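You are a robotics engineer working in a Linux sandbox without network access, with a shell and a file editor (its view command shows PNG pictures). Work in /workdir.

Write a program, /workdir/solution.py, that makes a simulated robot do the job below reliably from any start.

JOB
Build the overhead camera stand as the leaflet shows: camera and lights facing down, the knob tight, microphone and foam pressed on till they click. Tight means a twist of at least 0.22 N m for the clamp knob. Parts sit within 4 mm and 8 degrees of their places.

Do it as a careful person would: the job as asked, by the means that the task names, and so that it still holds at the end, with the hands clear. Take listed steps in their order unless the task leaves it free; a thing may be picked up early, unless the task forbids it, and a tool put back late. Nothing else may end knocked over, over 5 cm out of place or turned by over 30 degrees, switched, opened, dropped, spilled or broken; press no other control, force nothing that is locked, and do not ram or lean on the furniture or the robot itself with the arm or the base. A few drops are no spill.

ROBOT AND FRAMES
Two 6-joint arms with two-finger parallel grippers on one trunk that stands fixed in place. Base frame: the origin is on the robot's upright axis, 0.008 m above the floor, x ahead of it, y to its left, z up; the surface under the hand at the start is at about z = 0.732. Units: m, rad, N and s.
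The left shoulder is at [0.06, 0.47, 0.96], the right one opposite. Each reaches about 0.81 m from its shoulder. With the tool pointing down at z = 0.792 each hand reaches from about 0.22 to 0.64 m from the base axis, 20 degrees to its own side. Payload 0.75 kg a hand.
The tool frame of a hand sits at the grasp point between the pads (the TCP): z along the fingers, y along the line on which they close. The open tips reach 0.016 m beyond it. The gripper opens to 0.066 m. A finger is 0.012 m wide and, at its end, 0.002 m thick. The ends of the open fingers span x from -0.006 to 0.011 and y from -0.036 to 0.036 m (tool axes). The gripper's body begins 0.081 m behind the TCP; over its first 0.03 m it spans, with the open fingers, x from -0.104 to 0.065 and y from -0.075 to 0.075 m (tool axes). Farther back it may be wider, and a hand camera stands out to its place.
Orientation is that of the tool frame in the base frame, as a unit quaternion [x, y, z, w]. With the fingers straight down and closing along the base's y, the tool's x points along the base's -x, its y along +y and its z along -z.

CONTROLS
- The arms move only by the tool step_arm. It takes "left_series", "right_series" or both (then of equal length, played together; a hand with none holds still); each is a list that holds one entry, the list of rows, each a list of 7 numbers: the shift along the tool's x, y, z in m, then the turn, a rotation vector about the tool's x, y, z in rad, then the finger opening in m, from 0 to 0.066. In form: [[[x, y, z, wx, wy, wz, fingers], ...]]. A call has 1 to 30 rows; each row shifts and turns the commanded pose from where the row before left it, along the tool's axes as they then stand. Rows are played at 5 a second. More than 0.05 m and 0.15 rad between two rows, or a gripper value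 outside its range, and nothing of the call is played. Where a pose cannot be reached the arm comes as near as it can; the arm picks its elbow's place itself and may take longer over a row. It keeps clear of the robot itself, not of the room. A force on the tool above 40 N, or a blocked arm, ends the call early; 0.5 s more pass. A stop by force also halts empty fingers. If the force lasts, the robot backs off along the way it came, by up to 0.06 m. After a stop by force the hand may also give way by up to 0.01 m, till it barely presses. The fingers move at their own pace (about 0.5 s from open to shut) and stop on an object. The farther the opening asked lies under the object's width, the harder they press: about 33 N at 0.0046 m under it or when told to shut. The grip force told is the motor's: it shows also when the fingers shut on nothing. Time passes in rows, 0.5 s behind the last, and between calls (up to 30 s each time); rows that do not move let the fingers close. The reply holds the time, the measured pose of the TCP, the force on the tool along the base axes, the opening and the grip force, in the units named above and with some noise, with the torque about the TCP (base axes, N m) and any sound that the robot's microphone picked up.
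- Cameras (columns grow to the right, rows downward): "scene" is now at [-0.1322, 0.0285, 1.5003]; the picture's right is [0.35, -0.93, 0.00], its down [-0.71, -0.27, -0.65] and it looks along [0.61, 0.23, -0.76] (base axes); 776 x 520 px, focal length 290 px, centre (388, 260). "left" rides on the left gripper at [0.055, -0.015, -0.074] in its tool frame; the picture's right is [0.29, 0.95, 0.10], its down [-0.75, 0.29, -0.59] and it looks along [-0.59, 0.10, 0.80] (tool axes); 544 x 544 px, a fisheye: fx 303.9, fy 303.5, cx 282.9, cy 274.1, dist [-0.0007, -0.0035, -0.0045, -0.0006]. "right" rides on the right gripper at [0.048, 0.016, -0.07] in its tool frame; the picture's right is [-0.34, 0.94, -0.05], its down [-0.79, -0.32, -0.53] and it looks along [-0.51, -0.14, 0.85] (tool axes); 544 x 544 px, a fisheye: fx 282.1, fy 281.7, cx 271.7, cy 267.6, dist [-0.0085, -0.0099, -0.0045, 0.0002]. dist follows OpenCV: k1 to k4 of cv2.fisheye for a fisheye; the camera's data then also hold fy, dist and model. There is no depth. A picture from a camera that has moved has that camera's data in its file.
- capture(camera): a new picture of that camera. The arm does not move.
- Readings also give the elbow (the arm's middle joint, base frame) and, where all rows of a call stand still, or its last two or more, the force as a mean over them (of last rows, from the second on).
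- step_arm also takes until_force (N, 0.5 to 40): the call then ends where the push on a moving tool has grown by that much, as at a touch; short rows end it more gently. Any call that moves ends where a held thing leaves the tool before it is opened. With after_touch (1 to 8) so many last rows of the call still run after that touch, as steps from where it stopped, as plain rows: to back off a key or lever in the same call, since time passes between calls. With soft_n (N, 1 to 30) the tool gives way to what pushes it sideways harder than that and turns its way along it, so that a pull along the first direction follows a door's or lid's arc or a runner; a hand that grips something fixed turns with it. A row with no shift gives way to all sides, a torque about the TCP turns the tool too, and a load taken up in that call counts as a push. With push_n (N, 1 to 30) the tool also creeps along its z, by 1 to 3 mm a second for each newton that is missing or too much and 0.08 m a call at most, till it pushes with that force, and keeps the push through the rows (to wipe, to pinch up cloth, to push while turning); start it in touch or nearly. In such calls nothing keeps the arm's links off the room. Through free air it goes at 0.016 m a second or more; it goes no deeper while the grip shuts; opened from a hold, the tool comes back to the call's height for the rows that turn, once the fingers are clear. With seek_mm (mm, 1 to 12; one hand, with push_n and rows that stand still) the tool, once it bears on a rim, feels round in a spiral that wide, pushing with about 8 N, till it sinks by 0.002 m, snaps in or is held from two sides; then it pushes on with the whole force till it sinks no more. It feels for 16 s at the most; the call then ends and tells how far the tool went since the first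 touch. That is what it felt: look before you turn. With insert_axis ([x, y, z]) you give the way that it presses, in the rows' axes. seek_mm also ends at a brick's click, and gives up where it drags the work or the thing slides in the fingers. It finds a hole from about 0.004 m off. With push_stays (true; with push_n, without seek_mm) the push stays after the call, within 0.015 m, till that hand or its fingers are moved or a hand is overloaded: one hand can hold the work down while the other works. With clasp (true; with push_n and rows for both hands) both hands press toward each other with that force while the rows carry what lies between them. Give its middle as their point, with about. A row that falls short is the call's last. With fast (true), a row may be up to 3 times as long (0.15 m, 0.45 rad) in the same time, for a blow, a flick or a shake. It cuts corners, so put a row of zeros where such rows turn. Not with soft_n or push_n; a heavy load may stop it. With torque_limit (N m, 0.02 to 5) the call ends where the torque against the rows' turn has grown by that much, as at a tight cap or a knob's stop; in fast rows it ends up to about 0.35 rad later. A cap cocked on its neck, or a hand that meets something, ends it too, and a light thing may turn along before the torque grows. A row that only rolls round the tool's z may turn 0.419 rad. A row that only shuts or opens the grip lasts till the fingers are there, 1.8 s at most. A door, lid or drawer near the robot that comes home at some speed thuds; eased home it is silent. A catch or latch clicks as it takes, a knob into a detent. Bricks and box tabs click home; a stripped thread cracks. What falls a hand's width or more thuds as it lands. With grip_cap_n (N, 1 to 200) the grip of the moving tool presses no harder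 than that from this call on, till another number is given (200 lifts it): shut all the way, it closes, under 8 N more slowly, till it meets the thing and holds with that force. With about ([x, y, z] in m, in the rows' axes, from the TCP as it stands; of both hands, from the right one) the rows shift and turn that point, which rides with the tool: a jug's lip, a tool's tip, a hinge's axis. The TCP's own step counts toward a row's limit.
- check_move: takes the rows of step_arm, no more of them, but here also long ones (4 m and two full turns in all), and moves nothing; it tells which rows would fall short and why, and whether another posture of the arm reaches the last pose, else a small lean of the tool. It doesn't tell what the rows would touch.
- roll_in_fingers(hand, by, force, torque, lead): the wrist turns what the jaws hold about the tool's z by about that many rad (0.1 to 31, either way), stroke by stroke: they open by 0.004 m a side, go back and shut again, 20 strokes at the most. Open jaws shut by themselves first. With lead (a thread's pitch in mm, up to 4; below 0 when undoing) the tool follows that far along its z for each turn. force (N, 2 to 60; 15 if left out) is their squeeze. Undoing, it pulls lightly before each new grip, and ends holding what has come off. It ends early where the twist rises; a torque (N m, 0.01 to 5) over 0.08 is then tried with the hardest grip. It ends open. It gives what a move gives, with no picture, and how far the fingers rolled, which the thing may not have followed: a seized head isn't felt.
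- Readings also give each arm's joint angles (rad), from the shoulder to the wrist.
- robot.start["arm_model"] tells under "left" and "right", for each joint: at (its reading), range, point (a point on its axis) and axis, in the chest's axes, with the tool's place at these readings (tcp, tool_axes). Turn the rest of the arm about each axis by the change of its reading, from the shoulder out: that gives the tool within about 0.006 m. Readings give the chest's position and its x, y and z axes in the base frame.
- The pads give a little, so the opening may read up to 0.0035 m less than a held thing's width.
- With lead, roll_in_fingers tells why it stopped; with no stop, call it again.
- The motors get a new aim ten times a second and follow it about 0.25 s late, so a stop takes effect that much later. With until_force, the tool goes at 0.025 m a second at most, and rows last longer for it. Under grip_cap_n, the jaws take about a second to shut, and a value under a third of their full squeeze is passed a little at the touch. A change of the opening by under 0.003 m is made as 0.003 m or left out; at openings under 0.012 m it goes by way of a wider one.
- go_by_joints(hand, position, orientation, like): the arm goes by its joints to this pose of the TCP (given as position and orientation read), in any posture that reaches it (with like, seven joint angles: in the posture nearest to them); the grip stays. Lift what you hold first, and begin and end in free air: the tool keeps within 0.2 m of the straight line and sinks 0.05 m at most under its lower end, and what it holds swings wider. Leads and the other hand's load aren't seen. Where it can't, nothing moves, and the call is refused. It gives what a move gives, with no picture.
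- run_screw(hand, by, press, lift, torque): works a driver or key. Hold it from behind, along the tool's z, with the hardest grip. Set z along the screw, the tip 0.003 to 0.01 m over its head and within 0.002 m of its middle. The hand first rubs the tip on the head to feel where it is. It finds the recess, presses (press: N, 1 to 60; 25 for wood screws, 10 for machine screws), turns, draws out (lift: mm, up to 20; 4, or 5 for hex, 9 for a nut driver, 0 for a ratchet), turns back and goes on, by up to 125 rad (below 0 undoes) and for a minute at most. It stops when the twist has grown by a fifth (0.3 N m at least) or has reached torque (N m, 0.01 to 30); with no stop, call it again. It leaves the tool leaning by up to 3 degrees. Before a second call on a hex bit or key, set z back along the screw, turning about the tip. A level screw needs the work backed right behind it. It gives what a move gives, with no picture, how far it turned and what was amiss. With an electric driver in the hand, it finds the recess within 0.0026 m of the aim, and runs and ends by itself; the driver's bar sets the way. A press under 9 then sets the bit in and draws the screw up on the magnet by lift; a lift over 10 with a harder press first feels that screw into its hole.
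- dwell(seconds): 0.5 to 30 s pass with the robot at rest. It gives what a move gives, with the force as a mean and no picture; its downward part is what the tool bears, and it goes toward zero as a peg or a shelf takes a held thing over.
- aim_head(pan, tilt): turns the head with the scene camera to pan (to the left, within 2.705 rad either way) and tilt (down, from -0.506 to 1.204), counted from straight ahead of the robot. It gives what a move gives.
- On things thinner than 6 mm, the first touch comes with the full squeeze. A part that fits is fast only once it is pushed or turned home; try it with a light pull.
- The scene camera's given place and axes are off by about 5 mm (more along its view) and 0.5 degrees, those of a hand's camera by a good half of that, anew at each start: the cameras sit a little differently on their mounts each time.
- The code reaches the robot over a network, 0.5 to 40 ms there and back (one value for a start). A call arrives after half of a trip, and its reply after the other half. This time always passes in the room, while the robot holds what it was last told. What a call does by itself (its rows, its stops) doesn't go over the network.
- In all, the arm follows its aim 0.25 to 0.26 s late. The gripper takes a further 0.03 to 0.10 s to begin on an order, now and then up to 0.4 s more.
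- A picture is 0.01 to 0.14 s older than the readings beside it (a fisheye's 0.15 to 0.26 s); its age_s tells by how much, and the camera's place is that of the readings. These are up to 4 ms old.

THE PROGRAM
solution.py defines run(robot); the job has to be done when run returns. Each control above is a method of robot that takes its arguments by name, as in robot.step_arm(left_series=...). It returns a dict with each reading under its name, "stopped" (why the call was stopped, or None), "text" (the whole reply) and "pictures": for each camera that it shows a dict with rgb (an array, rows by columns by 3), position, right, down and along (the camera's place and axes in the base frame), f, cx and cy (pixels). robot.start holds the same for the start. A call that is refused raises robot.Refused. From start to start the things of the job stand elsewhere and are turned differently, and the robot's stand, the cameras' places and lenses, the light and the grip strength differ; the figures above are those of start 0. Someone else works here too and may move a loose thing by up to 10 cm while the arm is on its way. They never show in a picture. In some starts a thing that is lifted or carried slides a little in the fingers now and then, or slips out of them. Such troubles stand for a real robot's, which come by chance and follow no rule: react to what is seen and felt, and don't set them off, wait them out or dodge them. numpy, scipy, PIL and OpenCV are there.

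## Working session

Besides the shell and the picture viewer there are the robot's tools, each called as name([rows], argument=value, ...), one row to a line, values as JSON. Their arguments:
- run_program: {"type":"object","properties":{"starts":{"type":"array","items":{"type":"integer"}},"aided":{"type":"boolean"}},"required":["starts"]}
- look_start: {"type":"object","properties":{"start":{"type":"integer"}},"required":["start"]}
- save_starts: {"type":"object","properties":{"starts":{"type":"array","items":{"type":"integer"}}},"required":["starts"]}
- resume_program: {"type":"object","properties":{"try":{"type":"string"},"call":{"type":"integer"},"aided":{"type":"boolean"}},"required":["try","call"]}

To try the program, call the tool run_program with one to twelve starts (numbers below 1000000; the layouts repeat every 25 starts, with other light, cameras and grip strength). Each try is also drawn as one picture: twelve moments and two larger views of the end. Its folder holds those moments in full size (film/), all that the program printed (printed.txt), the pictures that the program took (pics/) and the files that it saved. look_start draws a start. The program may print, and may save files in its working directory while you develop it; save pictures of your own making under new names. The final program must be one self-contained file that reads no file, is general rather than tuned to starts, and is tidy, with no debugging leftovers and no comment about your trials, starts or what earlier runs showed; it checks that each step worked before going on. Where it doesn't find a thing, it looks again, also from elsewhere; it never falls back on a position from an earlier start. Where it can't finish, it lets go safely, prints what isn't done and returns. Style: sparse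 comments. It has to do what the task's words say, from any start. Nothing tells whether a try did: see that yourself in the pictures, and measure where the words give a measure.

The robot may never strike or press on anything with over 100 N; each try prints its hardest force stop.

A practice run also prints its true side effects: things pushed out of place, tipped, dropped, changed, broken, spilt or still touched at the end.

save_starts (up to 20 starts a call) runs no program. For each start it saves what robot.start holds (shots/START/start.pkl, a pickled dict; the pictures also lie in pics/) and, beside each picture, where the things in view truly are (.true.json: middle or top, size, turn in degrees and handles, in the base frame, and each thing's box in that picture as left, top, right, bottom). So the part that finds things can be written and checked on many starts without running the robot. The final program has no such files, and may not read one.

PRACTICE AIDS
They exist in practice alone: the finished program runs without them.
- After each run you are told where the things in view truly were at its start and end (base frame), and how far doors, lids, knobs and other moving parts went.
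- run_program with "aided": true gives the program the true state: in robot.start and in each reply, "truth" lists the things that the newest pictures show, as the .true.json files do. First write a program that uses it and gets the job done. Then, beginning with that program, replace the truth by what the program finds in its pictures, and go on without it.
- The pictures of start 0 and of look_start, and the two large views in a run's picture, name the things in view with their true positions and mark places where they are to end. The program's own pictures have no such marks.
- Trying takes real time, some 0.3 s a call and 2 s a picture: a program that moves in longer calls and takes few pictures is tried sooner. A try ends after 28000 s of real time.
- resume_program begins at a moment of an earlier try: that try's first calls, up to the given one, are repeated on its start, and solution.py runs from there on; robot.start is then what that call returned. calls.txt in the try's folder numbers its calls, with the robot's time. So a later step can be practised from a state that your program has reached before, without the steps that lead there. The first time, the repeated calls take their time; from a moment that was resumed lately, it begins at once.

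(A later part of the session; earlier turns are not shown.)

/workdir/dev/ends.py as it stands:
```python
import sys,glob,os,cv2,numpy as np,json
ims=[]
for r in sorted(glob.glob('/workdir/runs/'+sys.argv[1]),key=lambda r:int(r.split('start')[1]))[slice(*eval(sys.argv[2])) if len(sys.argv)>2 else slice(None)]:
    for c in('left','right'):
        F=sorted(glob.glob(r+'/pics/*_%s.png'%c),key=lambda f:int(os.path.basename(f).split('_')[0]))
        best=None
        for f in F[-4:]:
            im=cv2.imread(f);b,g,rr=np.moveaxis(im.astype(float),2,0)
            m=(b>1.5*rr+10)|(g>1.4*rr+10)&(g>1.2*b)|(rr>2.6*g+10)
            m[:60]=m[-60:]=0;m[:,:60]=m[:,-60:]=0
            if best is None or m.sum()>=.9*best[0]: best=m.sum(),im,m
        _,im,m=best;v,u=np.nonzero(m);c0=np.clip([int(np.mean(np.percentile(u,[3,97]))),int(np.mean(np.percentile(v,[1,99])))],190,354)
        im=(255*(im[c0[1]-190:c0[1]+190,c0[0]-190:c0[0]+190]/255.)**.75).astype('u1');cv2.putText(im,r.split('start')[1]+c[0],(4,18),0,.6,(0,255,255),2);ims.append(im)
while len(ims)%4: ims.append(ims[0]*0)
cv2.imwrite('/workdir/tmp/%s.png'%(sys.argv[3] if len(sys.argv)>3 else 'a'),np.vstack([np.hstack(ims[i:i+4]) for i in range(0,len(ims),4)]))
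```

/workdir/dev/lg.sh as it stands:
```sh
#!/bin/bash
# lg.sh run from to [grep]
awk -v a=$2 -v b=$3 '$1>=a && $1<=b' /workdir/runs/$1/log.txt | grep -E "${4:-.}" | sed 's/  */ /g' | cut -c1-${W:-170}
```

run_program(starts=[206,208,225,226,228,229,230,232,234,235,236,237])

```text
start 206: the program ran to its end; ended at 2634 s after 1678 calls; force stops 0; side effects: none; picture: runs/062_start206/film.png
truly, at the start (base frame, m): stand base middle [0.503, 0.039, 0.785], turned -86.0 degrees; post middle [0.647, 0.061, 0.762], turned -65.0 degrees; lamp yoke middle [0.612, 0.367, 0.768], turned 117.0 degrees; spacer block middle [0.466, 0.193, 0.76], turned 120.0 degrees; boom middle [0.483, -0.141, 0.773], turned -80.0 degrees; washer middle [0.507, 0.266, 0.761], turned -114.0 degrees; counterweight middle [0.368, 0.171, 0.754], turned -80.0 degrees; camera middle [0.506, -0.292, 0.767], turned -176.0 degrees; puck light middle [0.424, 0.409, 0.766], turned 18.0 degrees; puck light middle [0.411, 0.361, 0.766], turned -111.0 degrees; spare battery middle [0.695, -0.128, 0.761], turned 61.0 degrees; clamp knob middle [0.602, 0.161, 0.762], turned -30.0 degrees; microphone middle [0.558, -0.347, 0.754], turned -45.0 degrees; foam windshield middle [0.627, -0.17, 0.765], turned -139.0 degrees; painting t-shirt middle [0.65, -0.705, 0.771], its own corners (two of the hem, then the upper outer ends) [[0.668, -0.713, 0.747], [0.633, -0.655, 0.747], [0.61, -0.62, 0.751], [0.718, -0.777, 0.746]], the middle of its top edge [0.647, -0.591, 0.747], 24% lying open; camera stand board middle [0.544, 0.048, 0.753], turned -89.0 degrees
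truly, at the end (base frame, m): stand base middle [0.503, 0.039, 0.785], turned -86.0 degrees; post middle [0.56, 0.043, 0.869], turned 4.0 degrees; lamp yoke middle [0.521, 0.041, 0.915], turned -86.0 degrees; spacer block middle [0.56, 0.044, 0.933], turned 94.0 degrees; boom middle [0.534, 0.042, 0.954], turned -87.0 degrees; washer middle [0.56, 0.043, 0.961], turned -6.0 degrees; counterweight middle [0.612, 0.047, 0.956], turned -2.0 degrees; camera middle [0.465, 0.039, 0.954], turned -86.0 degrees; puck light middle [0.485, 0.114, 0.916], turned -128.0 degrees; puck light middle [0.494, -0.036, 0.916], turned -93.0 degrees; spare battery middle [0.565, -0.015, 0.774], turned -86.0 degrees; clamp knob middle [0.559, 0.044, 0.972], turned 45.0 degrees; microphone middle [0.515, 0.041, 0.965], turned -20.0 degrees; foam windshield middle [0.514, 0.041, 0.984], turned -150.0 degrees
The stand is built.

start 208: the program ran to its end; ended at 2338 s after 1517 calls; force stops 0; side effects: none; picture: runs/062_start208/film.png
truly, at the start (base frame, m): stand base middle [0.426, 0.14, 0.772], turned -88.0 degrees; post middle [0.591, 0.125, 0.748], turned -52.0 degrees; lamp yoke middle [0.561, 0.33, 0.755], turned 168.0 degrees; spacer block middle [0.303, 0.08, 0.737], turned -154.0 degrees; boom middle [0.466, -0.058, 0.761], turned -88.0 degrees; washer middle [0.439, 0.354, 0.747], turned -94.0 degrees; counterweight middle [0.305, 0.32, 0.744], turned -71.0 degrees; camera middle [0.501, -0.21, 0.753], turned 180.0 degrees; puck light middle [0.345, 0.386, 0.752], turned 130.0 degrees; puck light middle [0.282, 0.463, 0.75], turned -92.0 degrees; spare battery middle [0.555, -0.256, 0.747], turned 57.0 degrees; clamp knob middle [0.423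, 0.484, 0.748], turned -72.0 degrees; microphone middle [0.402, -0.106, 0.747], turned 13.0 degrees; foam windshield middle [0.34, -0.212, 0.751], turned -44.0 degrees; painting t-shirt middle [0.546, -0.651, 0.756], its own corners (two of the hem, then the upper outer ends) [[0.563, -0.659, 0.732], [0.53, -0.6, 0.732], [0.509, -0.563, 0.736], [0.611, -0.724, 0.731]], the middle of its top edge [0.546, -0.536, 0.732], 24% lying open; camera stand board middle [0.483, 0.121, 0.739], turned -88.0 degrees
truly, at the end (base frame, m): stand base middle [0.426, 0.14, 0.772], turned -88.0 degrees; post middle [0.487, 0.142, 0.861], turned 2.0 degrees; lamp yoke middle [0.445, 0.141, 0.909], turned -88.0 degrees; spacer block middle [0.486, 0.142, 0.927], turned -88.0 degrees; boom middle [0.459, 0.141, 0.95], turned -88.0 degrees; washer middle [0.486, 0.142, 0.958], turned -171.0 degrees; counterweight middle [0.541, 0.145, 0.952], turned 114.0 degrees; camera middle [0.388, 0.139, 0.95], turned -87.0 degrees; puck light middle [0.416, 0.06, 0.91], turned -112.0 degrees; puck light middle [0.408, 0.218, 0.91], turned -35.0 degrees; spare battery middle [0.489, 0.08, 0.761], turned 93.0 degrees; clamp knob middle [0.486, 0.142, 0.969], turned 74.0 degrees; microphone middle [0.439, 0.14, 0.961], turned -99.0 degrees; foam windshield middle [0.438, 0.14, 0.981], turned -56.0 degrees
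The stand is built.

start 225: the program ran to its end; ended at 1839 s after 1258 calls; force stops 0; side effects: none; picture: runs/062_start225/film.png
truly, at the start (base frame, m): stand base middle [0.346, 0.091, 0.772], turned -92.0 degrees; post middle [0.531, 0.059, 0.75], turned -45.0 degrees; lamp yoke middle [0.506, 0.281, 0.756], turned -124.0 degrees; spacer block middle [0.634, 0.102, 0.739], turned -54.0 degrees; boom middle [0.399, -0.083, 0.762], turned -93.0 degrees; washer middle [0.42, 0.318, 0.748], turned -105.0 degrees; counterweight middle [0.424, 0.431, 0.749], turned -122.0 degrees; camera middle [0.561, -0.136, 0.754], turned -13.0 degrees; puck light middle [0.333, 0.382, 0.753], turned -172.0 degrees; puck light middle [0.319, 0.441, 0.753], turned 180.0 degrees; spare battery middle [0.446, -0.198, 0.749], turned -25.0 degrees; clamp knob middle [0.28, 0.228, 0.742], turned 5.0 degrees; microphone middle [0.306, -0.243, 0.749], turned 2.0 degrees; foam windshield middle [0.567, -0.221, 0.752], turned 4.0 degrees; camera stand board middle [0.445, 0.084, 0.74], turned -92.0 degrees; camera stand leaflet middle [0.776, 0.007, 0.866], turned -93.0 degrees
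truly, at the end (base frame, m): stand base middle [0.346, 0.091, 0.772], turned -92.0 degrees; post middle [0.405, 0.089, 0.86], turned -2.0 degrees; lamp yoke middle [0.363, 0.091, 0.908], turned -92.0 degrees; spacer block middle [0.403, 0.089, 0.926], turned -93.0 degrees; boom middle [0.377, 0.09, 0.948], turned -92.0 degrees; washer middle [0.403, 0.089, 0.956], turned 8.0 degrees; counterweight middle [0.457, 0.087, 0.951], turned 177.0 degrees; camera middle [0.305, 0.093, 0.947], turned -93.0 degrees; puck light middle [0.333, 0.169, 0.908], turned -84.0 degrees; puck light middle [0.327, 0.014, 0.908], turned 118.0 degrees; spare battery middle [0.405, 0.029, 0.762], turned 88.0 degrees; clamp knob middle [0.402, 0.089, 0.967], turned 19.0 degrees; microphone middle [0.356, 0.091, 0.959], turned -78.0 degrees; foam windshield middle [0.355, 0.091, 0.978], turned 1.0 degrees
The stand is built.

start 226: the program ran to its end; ended at 3095 s after 1998 calls; force stops 0; side effects: none; picture: runs/062_start226/film.png
truly, at the start (base frame, m): stand base middle [0.455, 0.028, 0.789], turned 146.0 degrees; post middle [0.625, 0.028, 0.766], turned -36.0 degrees; lamp yoke middle [0.645, 0.285, 0.774], turned 71.0 degrees; spacer block middle [0.603, 0.391, 0.764], turned -67.0 degrees; boom middle [0.494, -0.14, 0.779], turned -89.0 degrees; washer middle [0.55, 0.261, 0.765], turned 80.0 degrees; counterweight middle [0.39, 0.239, 0.758], turned 79.0 degrees; camera middle [0.342, -0.145, 0.763], turned -68.0 degrees; puck light middle [0.528, 0.197, 0.77], turned 54.0 degrees; puck light middle [0.489, 0.257, 0.77], turned 109.0 degrees; spare battery middle [0.356, -0.26, 0.764], turned -50.0 degrees; clamp knob middle [0.368, 0.18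, 0.759], turned -30.0 degrees; microphone middle [0.628, -0.346, 0.765], turned 105.0 degrees; foam windshield middle [0.552, -0.414, 0.761], turned 165.0 degrees; camera stand board middle [0.554, 0.035, 0.757], turned -98.0 degrees
truly, at the end (base frame, m): stand base middle [0.454, 0.028, 0.789], turned 146.0 degrees; post middle [0.419, -0.021, 0.873], turned -124.0 degrees; lamp yoke middle [0.44, 0.012, 0.92], turned 146.0 degrees; spacer block middle [0.417, -0.021, 0.936], turned -124.0 degrees; boom middle [0.431, 0.001, 0.958], turned 146.0 degrees; washer middle [0.416, -0.02, 0.965], turned 122.0 degrees; counterweight middle [0.387, -0.063, 0.958], turned -131.0 degrees; camera middle [0.47, 0.058, 0.96], turned 146.0 degrees; puck light middle [0.52, -0.005, 0.923], turned 67.0 degrees; puck light middle [0.395, 0.08, 0.919], turned -30.0 degrees; spare battery middle [0.373, 0.012, 0.776], turned 145.0 degrees; clamp knob middle [0.416, -0.02, 0.976], turned 16.0 degrees; microphone middle [0.442, 0.017, 0.969], turned 169.0 degrees; foam windshield middle [0.441, 0.017, 0.988], turned -150.0 degrees
The stand is built.

start 228: the program ran to its end; ended at 2516 s after 1658 calls; force stops 0; side effects: none; picture: runs/062_start228/film.png
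truly, at the start (base frame, m): stand base middle [0.479, -0.037, 0.777], turned -105.0 degrees; post middle [0.648, -0.077, 0.754], turned -54.0 degrees; lamp yoke middle [0.701, 0.269, 0.757], turned -28.0 degrees; spacer block middle [0.619, 0.156, 0.751], turned 158.0 degrees; boom middle [0.388, -0.377, 0.76], turned -151.0 degrees; washer middle [0.536, 0.183, 0.753], turned 81.0 degrees; counterweight middle [0.421, 0.138, 0.753], turned 60.0 degrees; camera middle [0.628, -0.301, 0.759], turned 36.0 degrees; puck light middle [0.512, 0.336, 0.758], turned -109.0 degrees; puck light middle [0.429, 0.194, 0.758], turned -179.0 degrees; spare battery middle [0.348, -0.23, 0.751], turned -160.0 degrees; clamp knob middle [0.525, 0.11, 0.754], turned -147.0 degrees; microphone middle [0.446, -0.175, 0.753], turned -59.0 degrees; foam windshield middle [0.518, -0.405, 0.757], turned 112.0 degrees; camera stand board middle [0.543, -0.042, 0.745], turned -97.0 degrees
truly, at the end (base frame, m): stand base middle [0.479, -0.037, 0.777], turned -105.0 degrees; post middle [0.536, -0.051, 0.863], turned -15.0 degrees; lamp yoke middle [0.498, -0.041, 0.91], turned -105.0 degrees; spacer block middle [0.536, -0.051, 0.928], turned -106.0 degrees; boom middle [0.511, -0.044, 0.949], turned -106.0 degrees; washer middle [0.536, -0.051, 0.957], turned 136.0 degrees; counterweight middle [0.587, -0.065, 0.951], turned 97.0 degrees; camera middle [0.444, -0.024, 0.949], turned -105.0 degrees; puck light middle [0.447, -0.106, 0.911], turned -120.0 degrees; puck light middle [0.487, 0.041, 0.91], turned -177.0 degrees; spare battery middle [0.522, -0.11, 0.766], turned 75.0 degrees; clamp knob middle [0.536, -0.051, 0.968], turned 81.0 degrees; microphone middle [0.492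, -0.038, 0.96], turned 174.0 degrees; foam windshield middle [0.491, -0.038, 0.98], turned 114.0 degrees
The stand is built.

start 229: the program ran to its end; ended at 1939 s after 1323 calls; force stops 0; side effects: none; picture: runs/062_start229/film.png
truly, at the start (base frame, m): stand base middle [0.429, 0.036, 0.78], turned -91.0 degrees; post middle [0.574, 0.014, 0.757], turned -47.0 degrees; lamp yoke middle [0.635, 0.351, 0.762], turned 15.0 degrees; spacer block middle [0.545, 0.238, 0.754], turned -108.0 degrees; boom middle [0.472, -0.128, 0.767], turned -83.0 degrees; washer middle [0.451, 0.268, 0.755], turned 97.0 degrees; counterweight middle [0.453, 0.446, 0.752], turned -79.0 degrees; camera middle [0.382, -0.323, 0.761], turned -19.0 degrees; puck light middle [0.317, 0.287, 0.757], turned 48.0 degrees; puck light middle [0.382, 0.249, 0.761], turned -155.0 degrees; spare battery middle [0.486, -0.309, 0.756], turned -5.0 degrees; clamp knob middle [0.516, 0.179, 0.757], turned 24.0 degrees; microphone middle [0.489, -0.186, 0.756], turned 133.0 degrees; foam windshield middle [0.621, -0.186, 0.759], turned -92.0 degrees; camera stand board middle [0.483, 0.035, 0.748], turned -91.0 degrees
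truly, at the end (base frame, m): stand base middle [0.429, 0.036, 0.78], turned -91.0 degrees; post middle [0.489, 0.035, 0.868], turned -91.0 degrees; lamp yoke middle [0.448, 0.036, 0.916], turned -92.0 degrees; spacer block middle [0.488, 0.035, 0.934], turned -2.0 degrees; boom middle [0.462, 0.036, 0.956], turned -92.0 degrees; washer middle [0.488, 0.034, 0.964], turned -73.0 degrees; counterweight middle [0.543, 0.032, 0.958], turned 168.0 degrees; camera middle [0.391, 0.038, 0.956], turned -92.0 degrees; puck light middle [0.418, 0.114, 0.917], turned 116.0 degrees; puck light middle [0.413, -0.042, 0.917], turned -67.0 degrees; spare battery middle [0.489, -0.025, 0.77], turned -91.0 degrees; clamp knob middle [0.488, 0.035, 0.975], turned 120.0 degrees; microphone middle [0.441, 0.036, 0.967], turned -85.0 degrees; foam windshield middle [0.441, 0.036, 0.987], turned -79.0 degrees
The stand is built.

start 230: the program ran to its end; ended at 2167 s after 1491 calls; force stops 0; side effects: none; picture: runs/062_start230/film.png
truly, at the start (base frame, m): stand base middle [0.49, 0.02, 0.782], turned -95.0 degrees; post middle [0.639, 0.001, 0.76], turned 76.0 degrees; lamp yoke middle [0.638, 0.307, 0.766], turned -38.0 degrees; spacer block middle [0.376, 0.183, 0.749], turned -9.0 degrees; boom middle [0.476, -0.124, 0.769], turned 70.0 degrees; washer middle [0.527, 0.236, 0.758], turned 102.0 degrees; counterweight middle [0.504, 0.154, 0.759], turned -2.0 degrees; camera middle [0.586, -0.228, 0.764], turned 120.0 degrees; puck light middle [0.363, 0.091, 0.756], turned -23.0 degrees; puck light middle [0.391, 0.341, 0.756], turned 149.0 degrees; spare battery middle [0.345, -0.233, 0.755], turned 5.0 degrees; clamp knob middle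 [0.455, 0.227, 0.76], turned 50.0 degrees; microphone middle [0.528, -0.351, 0.758], turned -140.0 degrees; foam windshield middle [0.477, -0.259, 0.762], turned -39.0 degrees; camera stand board middle [0.54, 0.016, 0.751], turned -95.0 degrees
truly, at the end (base frame, m): stand base middle [0.49, 0.021, 0.782], turned -95.0 degrees; post middle [0.546, 0.016, 0.864], turned 85.0 degrees; lamp yoke middle [0.508, 0.02, 0.91], turned -96.0 degrees; spacer block middle [0.546, 0.016, 0.927], turned -96.0 degrees; boom middle [0.521, 0.019, 0.948], turned -97.0 degrees; washer middle [0.546, 0.016, 0.955], turned 165.0 degrees; counterweight middle [0.597, 0.01, 0.949], turned 60.0 degrees; camera middle [0.454, 0.027, 0.948], turned -97.0 degrees; puck light middle [0.469, -0.05, 0.911], turned 23.0 degrees; puck light middle [0.485, 0.096, 0.91], turned -104.0 degrees; spare battery middle [0.542, -0.041, 0.771], turned -95.0 degrees; clamp knob middle [0.546, 0.016, 0.966], turned 161.0 degrees; microphone middle [0.502, 0.021, 0.958], turned -104.0 degrees; foam windshield middle [0.501, 0.021, 0.977], turned -116.0 degrees
The stand is built.

start 232: the program ran to its end; ended at 1950 s after 1318 calls; force stops 0; side effects: none; picture: runs/062_start232/film.png
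truly, at the start (base frame, m): stand base middle [0.4, 0.119, 0.777], turned -150.0 degrees; post middle [0.578, 0.11, 0.754], turned -63.0 degrees; lamp yoke middle [0.508, 0.451, 0.76], turned 111.0 degrees; spacer block middle [0.629, 0.393, 0.744], turned -159.0 degrees; boom middle [0.448, -0.048, 0.766], turned -88.0 degrees; washer middle [0.423, 0.336, 0.753], turned -116.0 degrees; counterweight middle [0.64, 0.161, 0.749], turned -82.0 degrees; camera middle [0.501, -0.288, 0.751], turned 40.0 degrees; puck light middle [0.383, 0.417, 0.758], turned -128.0 degrees; puck light middle [0.6, 0.302, 0.758], turned 11.0 degrees; spare battery middle [0.617, -0.118, 0.753], turned -35.0 degrees; clamp knob middle [0.361, 0.275, 0.754], turned -129.0 degrees; microphone middle [0.309, -0.088, 0.745], turned 146.0 degrees; foam windshield middle [0.36, -0.15, 0.756], turned -11.0 degrees; camera stand board middle [0.474, 0.116, 0.745], turned -86.0 degrees
truly, at the end (base frame, m): stand base middle [0.4, 0.119, 0.777], turned -150.0 degrees; post middle [0.43, 0.069, 0.862], turned 30.0 degrees; lamp yoke middle [0.41, 0.103, 0.908], turned -150.0 degrees; spacer block middle [0.43, 0.069, 0.926], turned 120.0 degrees; boom middle [0.417, 0.091, 0.947], turned -150.0 degrees; counterweight middle [0.456, 0.023, 0.949], turned -129.0 degrees; camera middle [0.383, 0.151, 0.947], turned -150.0 degrees; puck light middle [0.328, 0.092, 0.909], turned 127.0 degrees; puck light middle [0.46, 0.168, 0.909], turned 26.0 degrees; spare battery middle [0.379, 0.038, 0.766], turned 29.0 degrees; clamp knob middle [0.429, 0.07, 0.966], turned -85.0 degrees; microphone middle [0.407, 0.109, 0.958], turned -134.0 degrees; foam windshield middle [0.407, 0.109, 0.977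], turned -71.0 degrees
The stand is built.

start 234: the program ran to its end; ended at 2508 s after 1602 calls; force stops 0; side effects: none; picture: runs/062_start234/film.png
truly, at the start (base frame, m): stand base middle [0.469, 0.001, 0.788], turned -96.0 degrees; post middle [0.614, -0.022, 0.766], turned -69.0 degrees; lamp yoke middle [0.615, 0.206, 0.773], turned -88.0 degrees; spacer block middle [0.437, 0.207, 0.763], turned 87.0 degrees; boom middle [0.568, -0.178, 0.777], turned 87.0 degrees; washer middle [0.512, 0.22, 0.764], turned 81.0 degrees; counterweight middle [0.375, 0.274, 0.757], turned -19.0 degrees; camera middle [0.423, -0.193, 0.771], turned -49.0 degrees; puck light middle [0.423, 0.418, 0.762], turned -9.0 degrees; puck light middle [0.376, 0.211, 0.762], turned 174.0 degrees; spare battery middle [0.445, -0.303, 0.765], turned -167.0 degrees; clamp knob middle [0.477, 0.389, 0.758], turned 59.0 degrees; microphone middle [0.346, -0.048, 0.757], turned -19.0 degrees; foam windshield middle [0.574, -0.368, 0.768], turned -174.0 degrees; camera stand board middle [0.521, -0.004, 0.757], turned -96.0 degrees
truly, at the end (base frame, m): stand base middle [0.469, 0.001, 0.788], turned -96.0 degrees; post middle [0.527, -0.004, 0.872], turned -6.0 degrees; lamp yoke middle [0.487, 0.0, 0.918], turned -96.0 degrees; spacer block middle [0.526, -0.004, 0.936], turned 174.0 degrees; boom middle [0.501, -0.002, 0.957], turned -96.0 degrees; washer middle [0.526, -0.005, 0.964], turned 168.0 degrees; counterweight middle [0.578, -0.01, 0.958], turned 104.0 degrees; camera middle [0.433, 0.005, 0.957], turned -96.0 degrees; puck light middle [0.464, 0.077, 0.919], turned -155.0 degrees; puck light middle [0.448, -0.072, 0.919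], turned 113.0 degrees; spare battery middle [0.522, -0.063, 0.778], turned 84.0 degrees; clamp knob middle [0.526, -0.004, 0.975], turned 157.0 degrees; microphone middle [0.481, 0.0, 0.968], turned -101.0 degrees; foam windshield middle [0.481, 0.0, 0.986], turned 132.0 degrees
The stand is built.

start 235: the program ran to its end; ended at 2268 s after 1426 calls; force stops 0; side effects: none; picture: runs/062_start235/film.png
truly, at the start (base frame, m): stand base middle [0.432, -0.025, 0.781], turned -175.0 degrees; post middle [0.592, -0.025, 0.759], turned -39.0 degrees; lamp yoke middle [0.658, 0.291, 0.763], turned -178.0 degrees; spacer block middle [0.476, 0.293, 0.756], turned -101.0 degrees; boom middle [0.484, -0.269, 0.768], turned 139.0 degrees; washer middle [0.477, 0.194, 0.757], turned -58.0 degrees; counterweight middle [0.405, 0.281, 0.758], turned 119.0 degrees; camera middle [0.408, -0.39, 0.763], turned 42.0 degrees; puck light middle [0.312, 0.141, 0.755], turned -123.0 degrees; puck light middle [0.331, 0.36, 0.755], turned -3.0 degrees; spare battery middle [0.623, -0.289, 0.758], turned 58.0 degrees; clamp knob middle [0.631, 0.079, 0.759], turned -120.0 degrees; microphone middle [0.401, -0.242, 0.758], turned -174.0 degrees; foam windshield middle [0.63, -0.182, 0.761], turned -73.0 degrees; camera stand board middle [0.504, -0.03, 0.75], turned -92.0 degrees
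truly, at the end (base frame, m): stand base middle [0.434, -0.023, 0.781], turned -174.0 degrees; post middle [0.44, -0.081, 0.866], turned 6.0 degrees; lamp yoke middle [0.436, -0.041, 0.913], turned -174.0 degrees; spacer block middle [0.44, -0.081, 0.93], turned -84.0 degrees; boom middle [0.437, -0.055, 0.952], turned -174.0 degrees; washer middle [0.44, -0.08, 0.959], turned -139.0 degrees; counterweight middle [0.445, -0.132, 0.953], turned -167.0 degrees; camera middle [0.43, 0.014, 0.951], turned -174.0 degrees; puck light middle [0.508, -0.003, 0.913], turned -136.0 degrees; puck light middle [0.358, -0.017, 0.913], turned -140.0 degrees; spare battery middle [0.382, -0.087, 0.77], turned -174.0 degrees; clamp knob middle [0.44, -0.08, 0.97], turned 168.0 degrees; microphone middle [0.435, -0.035, 0.962], turned -160.0 degrees; foam windshield middle [0.435, -0.035, 0.981], turned -37.0 degrees
The stand is built.

start 236: the program ran to its end; ended at 2132 s after 1477 calls; force stops 0; side effects: none; picture: runs/062_start236/film.png
truly, at the start (base frame, m): stand base middle [0.403, -0.009, 0.785], turned -97.0 degrees; post middle [0.542, -0.04, 0.762], turned -67.0 degrees; lamp yoke middle [0.56, 0.24, 0.77], turned -94.0 degrees; spacer block middle [0.444, -0.149, 0.759], turned 159.0 degrees; boom middle [0.37, -0.388, 0.768], turned -89.0 degrees; washer middle [0.439, 0.216, 0.76], turned 61.0 degrees; counterweight middle [0.374, 0.169, 0.761], turned -130.0 degrees; camera middle [0.566, -0.228, 0.766], turned -35.0 degrees; puck light middle [0.649, 0.248, 0.762], turned 64.0 degrees; puck light middle [0.446, 0.311, 0.766], turned 141.0 degrees; spare battery middle [0.59, -0.319, 0.761], turned -26.0 degrees; clamp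 knob middle [0.297, 0.14, 0.757], turned -86.0 degrees; microphone middle [0.404, -0.151, 0.761], turned 83.0 degrees; foam windshield middle [0.265, -0.135, 0.756], turned -93.0 degrees; camera stand board middle [0.46, -0.022, 0.752], turned -94.0 degrees
truly, at the end (base frame, m): stand base middle [0.404, -0.008, 0.785], turned -97.0 degrees; post middle [0.464, -0.016, 0.874], turned -7.0 degrees; lamp yoke middle [0.423, -0.01, 0.923], turned -98.0 degrees; spacer block middle [0.463, -0.016, 0.941], turned 82.0 degrees; boom middle [0.437, -0.012, 0.964], turned -98.0 degrees; washer middle [0.463, -0.016, 0.972], turned -154.0 degrees; counterweight middle [0.518, -0.023, 0.966], turned -16.0 degrees; camera middle [0.365, -0.001, 0.964], turned -98.0 degrees; puck light middle [0.401, 0.072, 0.924], turned -65.0 degrees; puck light middle [0.379, -0.085, 0.924], turned -54.0 degrees; spare battery middle [0.457, -0.078, 0.775], turned 82.0 degrees; clamp knob middle [0.463, -0.015, 0.983], turned -130.0 degrees; microphone middle [0.416, -0.009, 0.975], turned -106.0 degrees; foam windshield middle [0.416, -0.009, 0.995], turned 52.0 degrees
The stand is built.

start 237: the program ran to its end; ended at 1881 s after 1249 calls; force stops 0; side effects: none; picture: runs/062_start237/film.png
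truly, at the start (base frame, m): stand base middle [0.38, 0.112, 0.778], turned -94.0 degrees; post middle [0.526, 0.078, 0.755], turned -54.0 degrees; lamp yoke middle [0.499, 0.38, 0.763], turned 77.0 degrees; spacer block middle [0.406, 0.255, 0.752], turned 73.0 degrees; boom middle [0.332, -0.238, 0.767], turned -8.0 degrees; washer middle [0.389, 0.326, 0.754], turned -106.0 degrees; counterweight middle [0.324, 0.327, 0.754], turned -37.0 degrees; camera middle [0.559, -0.12, 0.76], turned 71.0 degrees; puck light middle [0.253, 0.44, 0.755], turned -141.0 degrees; puck light middle [0.351, 0.457, 0.759], turned 137.0 degrees; spare battery middle [0.425, -0.073, 0.754], turned 103.0 degrees; clamp knob middle [0.366, 0.392, 0.755], turned 63.0 degrees; microphone middle [0.501, -0.125, 0.754], turned -123.0 degrees; foam windshield middle [0.457, -0.348, 0.75], turned -148.0 degrees; camera stand board middle [0.423, 0.101, 0.746], turned -89.0 degrees; camera stand leaflet middle [0.747, -0.056, 0.862], turned -102.0 degrees
truly, at the end (base frame, m): stand base middle [0.38, 0.112, 0.778], turned -94.0 degrees; post middle [0.439, 0.107, 0.865], turned -4.0 degrees; lamp yoke middle [0.399, 0.111, 0.912], turned -95.0 degrees; spacer block middle [0.439, 0.107, 0.93], turned 85.0 degrees; boom middle [0.413, 0.11, 0.952], turned -95.0 degrees; washer middle [0.439, 0.107, 0.959], turned 106.0 degrees; counterweight middle [0.492, 0.103, 0.954], turned 158.0 degrees; camera middle [0.343, 0.117, 0.952], turned -95.0 degrees; puck light middle [0.373, 0.189, 0.913], turned -98.0 degrees; puck light middle [0.36, 0.037, 0.913], turned -19.0 degrees; spare battery middle [0.436, 0.048, 0.767], turned 86.0 degrees; clamp knob middle [0.438, 0.108, 0.97],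 turned 9.0 degrees; microphone middle [0.393, 0.112, 0.963], turned -83.0 degrees; foam windshield middle [0.392, 0.112, 0.982], turned -175.0 degrees
The stand is built.
```

```bash
cd /workdir && cp tmp/final_v14.py solution.py && python3 dev/sum.py '062*' | cut -c1-260
```

```text
206: post@61[88 shifted] @93 @105x1 yoke@158 @195x2 spac@273x2 boom@341 @380x2 wash@448x1 knob@510x1 tigh@586 batt@1093 @1131x1 weig@1195x1 came@1252x1 firs@1309 @1345x1 seco@1409x2 micr@1505x1[1561 snap]F20 foam@1567x1[1618 snap] END@1678 t 2634 cpu 348
208: post@173x1 yoke@230x2 spac@298x3 boom@391 @426x2 wash@504x1 knob@563x1 tigh@616 batt@845[870 SLIP] @874x1 weig@937x1 came@1001x1 firs@1063x1 seco@1124[1151 SLIP] @1155[1191 SLIP] @1195x1 micr@1319x1[1385 snap]F18 foam@1391x1[1450 snap] END@1517 t 2338 cpu
225: post@67x1 clea@140 yoke@167[191 the yoke slipped out;192 SLIP] @195[226 SLIP] @230x2 spac@304x2 boom@378x2 wash@456x1 knob@512x2 tigh@593 batt@757x1 weig@819x2 came@900x1 firs@955x1 seco@1016x1 micr@1095x2[1166 snap]F18 foam@1172x1[1228 snap] END@1258 t 1
226: post@67 @102x1 yoke@169x2 spac@247x2 boom@336 @377x2 wash@450x1 knob@512x1 tigh@567 batt@925x1 @1011x1 @1085x1 @1156x1 @1225x1 @1296x1 @1375x1[1410 shifted] @1415[1429 shifted] @1434x1 weig@1517x1 came@1582 @1638x2 firs@1716x1 seco@1771x1 micr@1854x1[1913
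228: post@93 @133x1 yoke@200 @238x2 spac@333 @371x2 boom@440x2 wash@508x1 knob@569x2 tigh@649 batt@1009x1 weig@1074x2 came@1155[1183 the fingers don't get round ] @1186x1 firs@1249 @1288[1324 shifted] @1329x1 seco@1366[1392 SLIP;1393 SLIP] @1397x1 micr@1506x1[
229: post@65[91 SLIP] @95x1 yoke@184x2 spac@261x2 boom@331x2 wash@405x1 knob@464x2 tigh@535 batt@861x1 weig@916x1 came@972x1 firs@1035x1 seco@1093x1 micr@1175x1[1228 snap]F19 foam@1234x1[1289 snap] END@1323 t 1939 cpu 190
230: post@69 @105x1 yoke@175x2 spac@247x2 boom@320 @358x2 wash@436x2 knob@510[541 shifted] @546x1 tigh@580 batt@1001x1 weig@1057x1 came@1119x1 firs@1177x1 seco@1238x1 micr@1332x1[1388 snap]F19 foam@1394x1[1447 snap] END@1491 t 2167 cpu 238
232: post@65 @100x1 yoke@163x2 spac@237x2 boom@312x2 wash@385x1 knob@442x1 tigh@500 batt@763x1 weig@822x1 came@886 @925x1 firs@991x1 seco@1049x2 micr@1156x1[1212 snap]F18 foam@1218x1[1274 snap] END@1318 t 1950 cpu 219
234: post@67 @104x1 yoke@173x2 spac@245x2 boom@311 @354[378 SLIP] @382x2 wash@456x1 knob@510x1 tigh@572 batt@933x1 weig@986[1016 SLIP] @1020 @1067x1 came@1120x1 firs@1184 @1227x1 seco@1298x1 micr@1416[1467 shifted] @1472x1[1497 snap] foam@1503x1[1558 snap] END
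235: post@65 @100[128 SLIP] @132[165 SLIP] @169x1 yoke@251 @284x2 spac@358x2 boom@435x2 wash@498x1 knob@557x1 tigh@618 batt@786x1 @866x1 weig@911[938 SLIP] @942 @988x1 came@1059x1 firs@1121x1 seco@1178x1 micr@1267x1[1325 snap] foam@1338x1[1392 snap] END@1426 t
236: post@65 @106x2 yoke@199x2 spac@279x2 boom@345x2 wash@424x1 knob@486x1 tigh@549 batt@911x1 weig@972x1 came@1038x1 firs@1097x1 seco@1152x1 micr@1237 @1278x2[1348 snap] foam@1354 @1392x1[1443 snap] END@1477 t 2132 cpu 226
237: post@63x4 yoke@177x2 spac@249x2 boom@314x2 wash@377x1 knob@434x1 tigh@498 batt@716x1 weig@774x1 came@837 @876x1 firs@937x1 seco@1004x1 micr@1097x1[1151 snap] foam@1157x1[1205 snap] END@1249 t 1881 cpu 186
```

```bash
cd /workdir && python3 dev/ends.py '062*' 0,6 a; python3 dev/ends.py '062*' 6,12 b; for r in runs/062*; do echo $r $(grep torques $r/log.txt | tail -1 | cut -c1-150) thuds $(grep -ci thud $r/log.txt); done; python3 dev/sum.py '062*' | grep -o "^[0-9]*:\|[0-9]* SLIP\|slipped out" | tr '\n' ' '; echo; W=190 dev/lg.sh 062_start226 925 1520 'plan|misfit batt|entered|TROUBLE|in hand' | head -90
```

```text
runs/062_start206 1084 torques 0.0928 (0 70) F [4.3 -5.6 1.9] thuds 0
runs/062_start208 836 torques 0.09168 (0 -2 1 1 3 -3 0 2 -1 7 30 18 5 59) F [6.4 -5.8 2.2] thuds 0
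runs/062_start225 748 torques 0.09369 (0 0 0 0 1 3 4 30 38 45) F [-1.9 3.2 2.7] thuds 0
runs/062_start226 914 torques 0.09707 (0 1 0 -5 3 16 20 29 34 49) F [-1.9 -8.2 -1.1] thuds 0
runs/062_start228 998 torques 0.09024 (0 2 12 36 49) F [-3.4 -5.7 0.8] thuds 0
runs/062_start229 852 torques 0.1014 (0 0 -1 1 35 42) F [-2.8 0.4 -0.5] thuds 0
runs/062_start230 992 torques 0.09656 (0 23 27 33 42) F [-5.7 2.9 2.9] thuds 0
runs/062_start232 754 torques 0.08501 (0 77) F [3.9 -8.4 3.0] thuds 0
runs/062_start234 922 torques 0.0858 (0 13 38 50) F [-2.7 -5.3 0.2] thuds 0
runs/062_start235 775 torques 0.08172 (0 0 -3 2 0 3 7 32 46) F [5.7 5.0 3.0] thuds 0
runs/062_start236 900 torques 0.1048 (0 22 25 34 44) F [4.1 2.1 0.8] thuds 0
runs/062_start237 707 torques 0.08131 (0 0 -1 0 8 20 7 44) F [-3.8 3.9 0.4] thuds 0
206: 208: 870 SLIP 1151 SLIP 1191 SLIP 225: slipped out 192 SLIP 226 SLIP 226: 228: 1392 SLIP 1393 SLIP 229: 91 SLIP 230: 232: 234: 378 SLIP 1016 SLIP 235: 128 SLIP 165 SLIP 938 SLIP 236: 237: 
935 misfit battery 271.8 -10.9 18.8
935 plan battery ((right [0.355 -0.259 0.755] lean 22 w 30 0.5) (right [0.373 0.012 0.770] lean 32 w 30 6.3))
952 in hand vs plan [0.2 0.2 1.0 5.3 0.4 17.9]
952 plan battery ((right [0.373 0.012 0.770] lean 32 w 30 6.9))
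976 entered 2.1 1.8 0.3
980 entered 0.5 -1.0 0.4
986 misfit battery 0.7 1.8 7.2
993 misfit battery 0.7 1.5 7.8
999 misfit battery 1.6 1.2 11.4
1005 misfit battery 1.0 1.4 9.7
1011 misfit battery 1.0 1.3 9.9
1011 misfit battery 1.0 1.3 9.9
1011 misfit battery 1.0 1.3 9.9
1011 plan battery ((right [0.374 0.014 0.769] lean 32 w 30 6.7) (right [0.373 0.013 0.769] lean 32 w 30 6.1))
1011 misfit battery 1.0 1.3 9.9
1026 in hand vs plan [-0.4 -0.1 -0.6 -5.5 -1.9 1.4]
1026 plan battery ((right [0.373 0.013 0.769] lean 32 w 30 6.7))
1051 entered 0.8 1.2 0.8
1054 entered 0.3 0.4 0.5
1060 misfit battery 0.5 1.7 6.7
1067 misfit battery 0.4 1.4 7.3
1073 misfit battery 0.4 1.4 8.7
1079 misfit battery 0.3 1.4 8.3
1085 misfit battery 0.3 1.3 8.6
1085 misfit battery 0.3 1.3 8.6
1085 misfit battery 0.3 1.3 8.6
1085 plan battery ((right [0.373 0.013 0.768] lean 32 w 30 5.7) (right [0.373 0.013 0.769] lean 32 w 30 6.2))
1085 misfit battery 0.3 1.3 8.6
1100 in hand vs plan [-1.4 0.2 -1.6 -7.7 1.4 -13.5]
1100 plan battery ((right [0.373 0.013 0.769] lean 32 w 30 6.5))
1122 entered 0.2 1.5 0.8
1125 entered 0.9 -1.1 0.4
1131 misfit battery 0.5 1.0 6.8
1138 misfit battery 0.7 1.0 7.3
1144 misfit battery 1.7 1.4 10.9
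1150 misfit battery 1.2 1.3 9.1
1156 misfit battery 1.2 1.4 9.4
1156 misfit battery 1.2 1.4 9.4
1156 misfit battery 1.2 1.4 9.4
1156 plan battery ((right [0.373 0.014 0.769] lean 31 w 30 6.7) (right [0.373 0.013 0.769] lean 32 w 30 6))
1156 misfit battery 1.2 1.4 9.4
1171 in hand vs plan [-2.3 0.1 -0.8 1.9 5.2 -3.8]
1171 plan battery ((right [0.373 0.013 0.769] lean 32 w 30 5.8))
1191 entered 0.7 0.9 0.8
1194 entered 0.8 -0.7 0.6
1200 misfit battery 0.3 1.2 6.7
1207 misfit battery 0.2 0.9 7.2
1213 misfit battery 0.3 0.8 8.7
1219 misfit battery 0.4 0.7 8.5
1225 misfit battery 0.5 0.7 8.7
1225 misfit battery 0.5 0.7 8.7
1225 misfit battery 0.5 0.7 8.7
1225 plan battery ((right [0.374 0.014 0.768] lean 32 w 30 6.8) (right [0.373 0.013 0.769] lean 32 w 30 6.1))
1225 misfit battery 0.5 0.7 8.7
1240 in hand vs plan [-1.3 -0.1 0.5 -10.0 -2.1 -0.5]
1240 plan battery ((right [0.373 0.013 0.769] lean 32 w 30 7.5))
1264 entered 0.5 -0.8 0.8
1265 entered 0.6 -0.8 1.0
1271 misfit battery 0.2 1.9 7.0
1278 misfit battery 0.4 1.6 7.5
1284 misfit battery 0.7 1.6 8.8
1290 misfit battery 0.7 1.6 8.6
1296 misfit battery 0.7 1.6 8.8
1296 misfit battery 0.7 1.6 8.8
1296 misfit battery 0.7 1.6 8.8
1296 plan battery ((right [0.374 0.014 0.769] lean 32 w 30 5.8) (right [0.373 0.013 0.769] lean 32 w 30 6))
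1296 misfit battery 0.7 1.6 8.8
1315 in hand vs plan [-2.0 0.4 -2.5 16.8 -1.4 -3.2]
1315 plan battery ((right [0.373 0.013 0.769] lean 32 w 30 4.5))
1340 entered 1.4 1.6 0.8
1344 entered 0.8 -0.8 0.3
1350 misfit battery 0.3 1.6 7.0
1357 misfit battery 0.2 1.3 7.2
1363 misfit battery 0.3 1.3 8.3
1369 misfit battery 0.1 1.2 8.1
1375 misfit battery 0.2 1.2 8.5
1375 misfit battery 0.2 1.2 8.5
1375 misfit battery 0.2 1.2 8.5
1375 plan battery ((right [0.373 0.014 0.768] lean 62 w 47 10.9) (right [0.373 0.014 0.767] lean 53 w 47 9.8))
1375 misfit battery 0.2 1.2 8.5
1390 in hand vs plan [-0.0 1.4 0.4 -3.8 -2.2 -1.5]
1390 plan battery ((right [0.373 0.013 0.767] lean 53 w 47 12.7))
1409 entered 1.4 0.0 8.8
1410 TROUBLE the battery or its place has shifted
1415 plan battery ((right [0.374 0.014 0.769] lean 57 w 47 10.8))
1429 TROUBLE the battery or its place has shifted
1459 misfit battery 204.6 1.4 94.3
1459 plan battery ((right [0.501 -0.147 0.770] lean 30 w 47 0.9) (right [0.373 0.013 0.767] lean 61 w 47 14.3))
1475 in hand vs plan [-0.2 -0.1 -0.1 -4.1 4.0 -8.7]
1475 plan battery ((right [0.373 0.013 0.767] lean 61 w 47 14.5))
```

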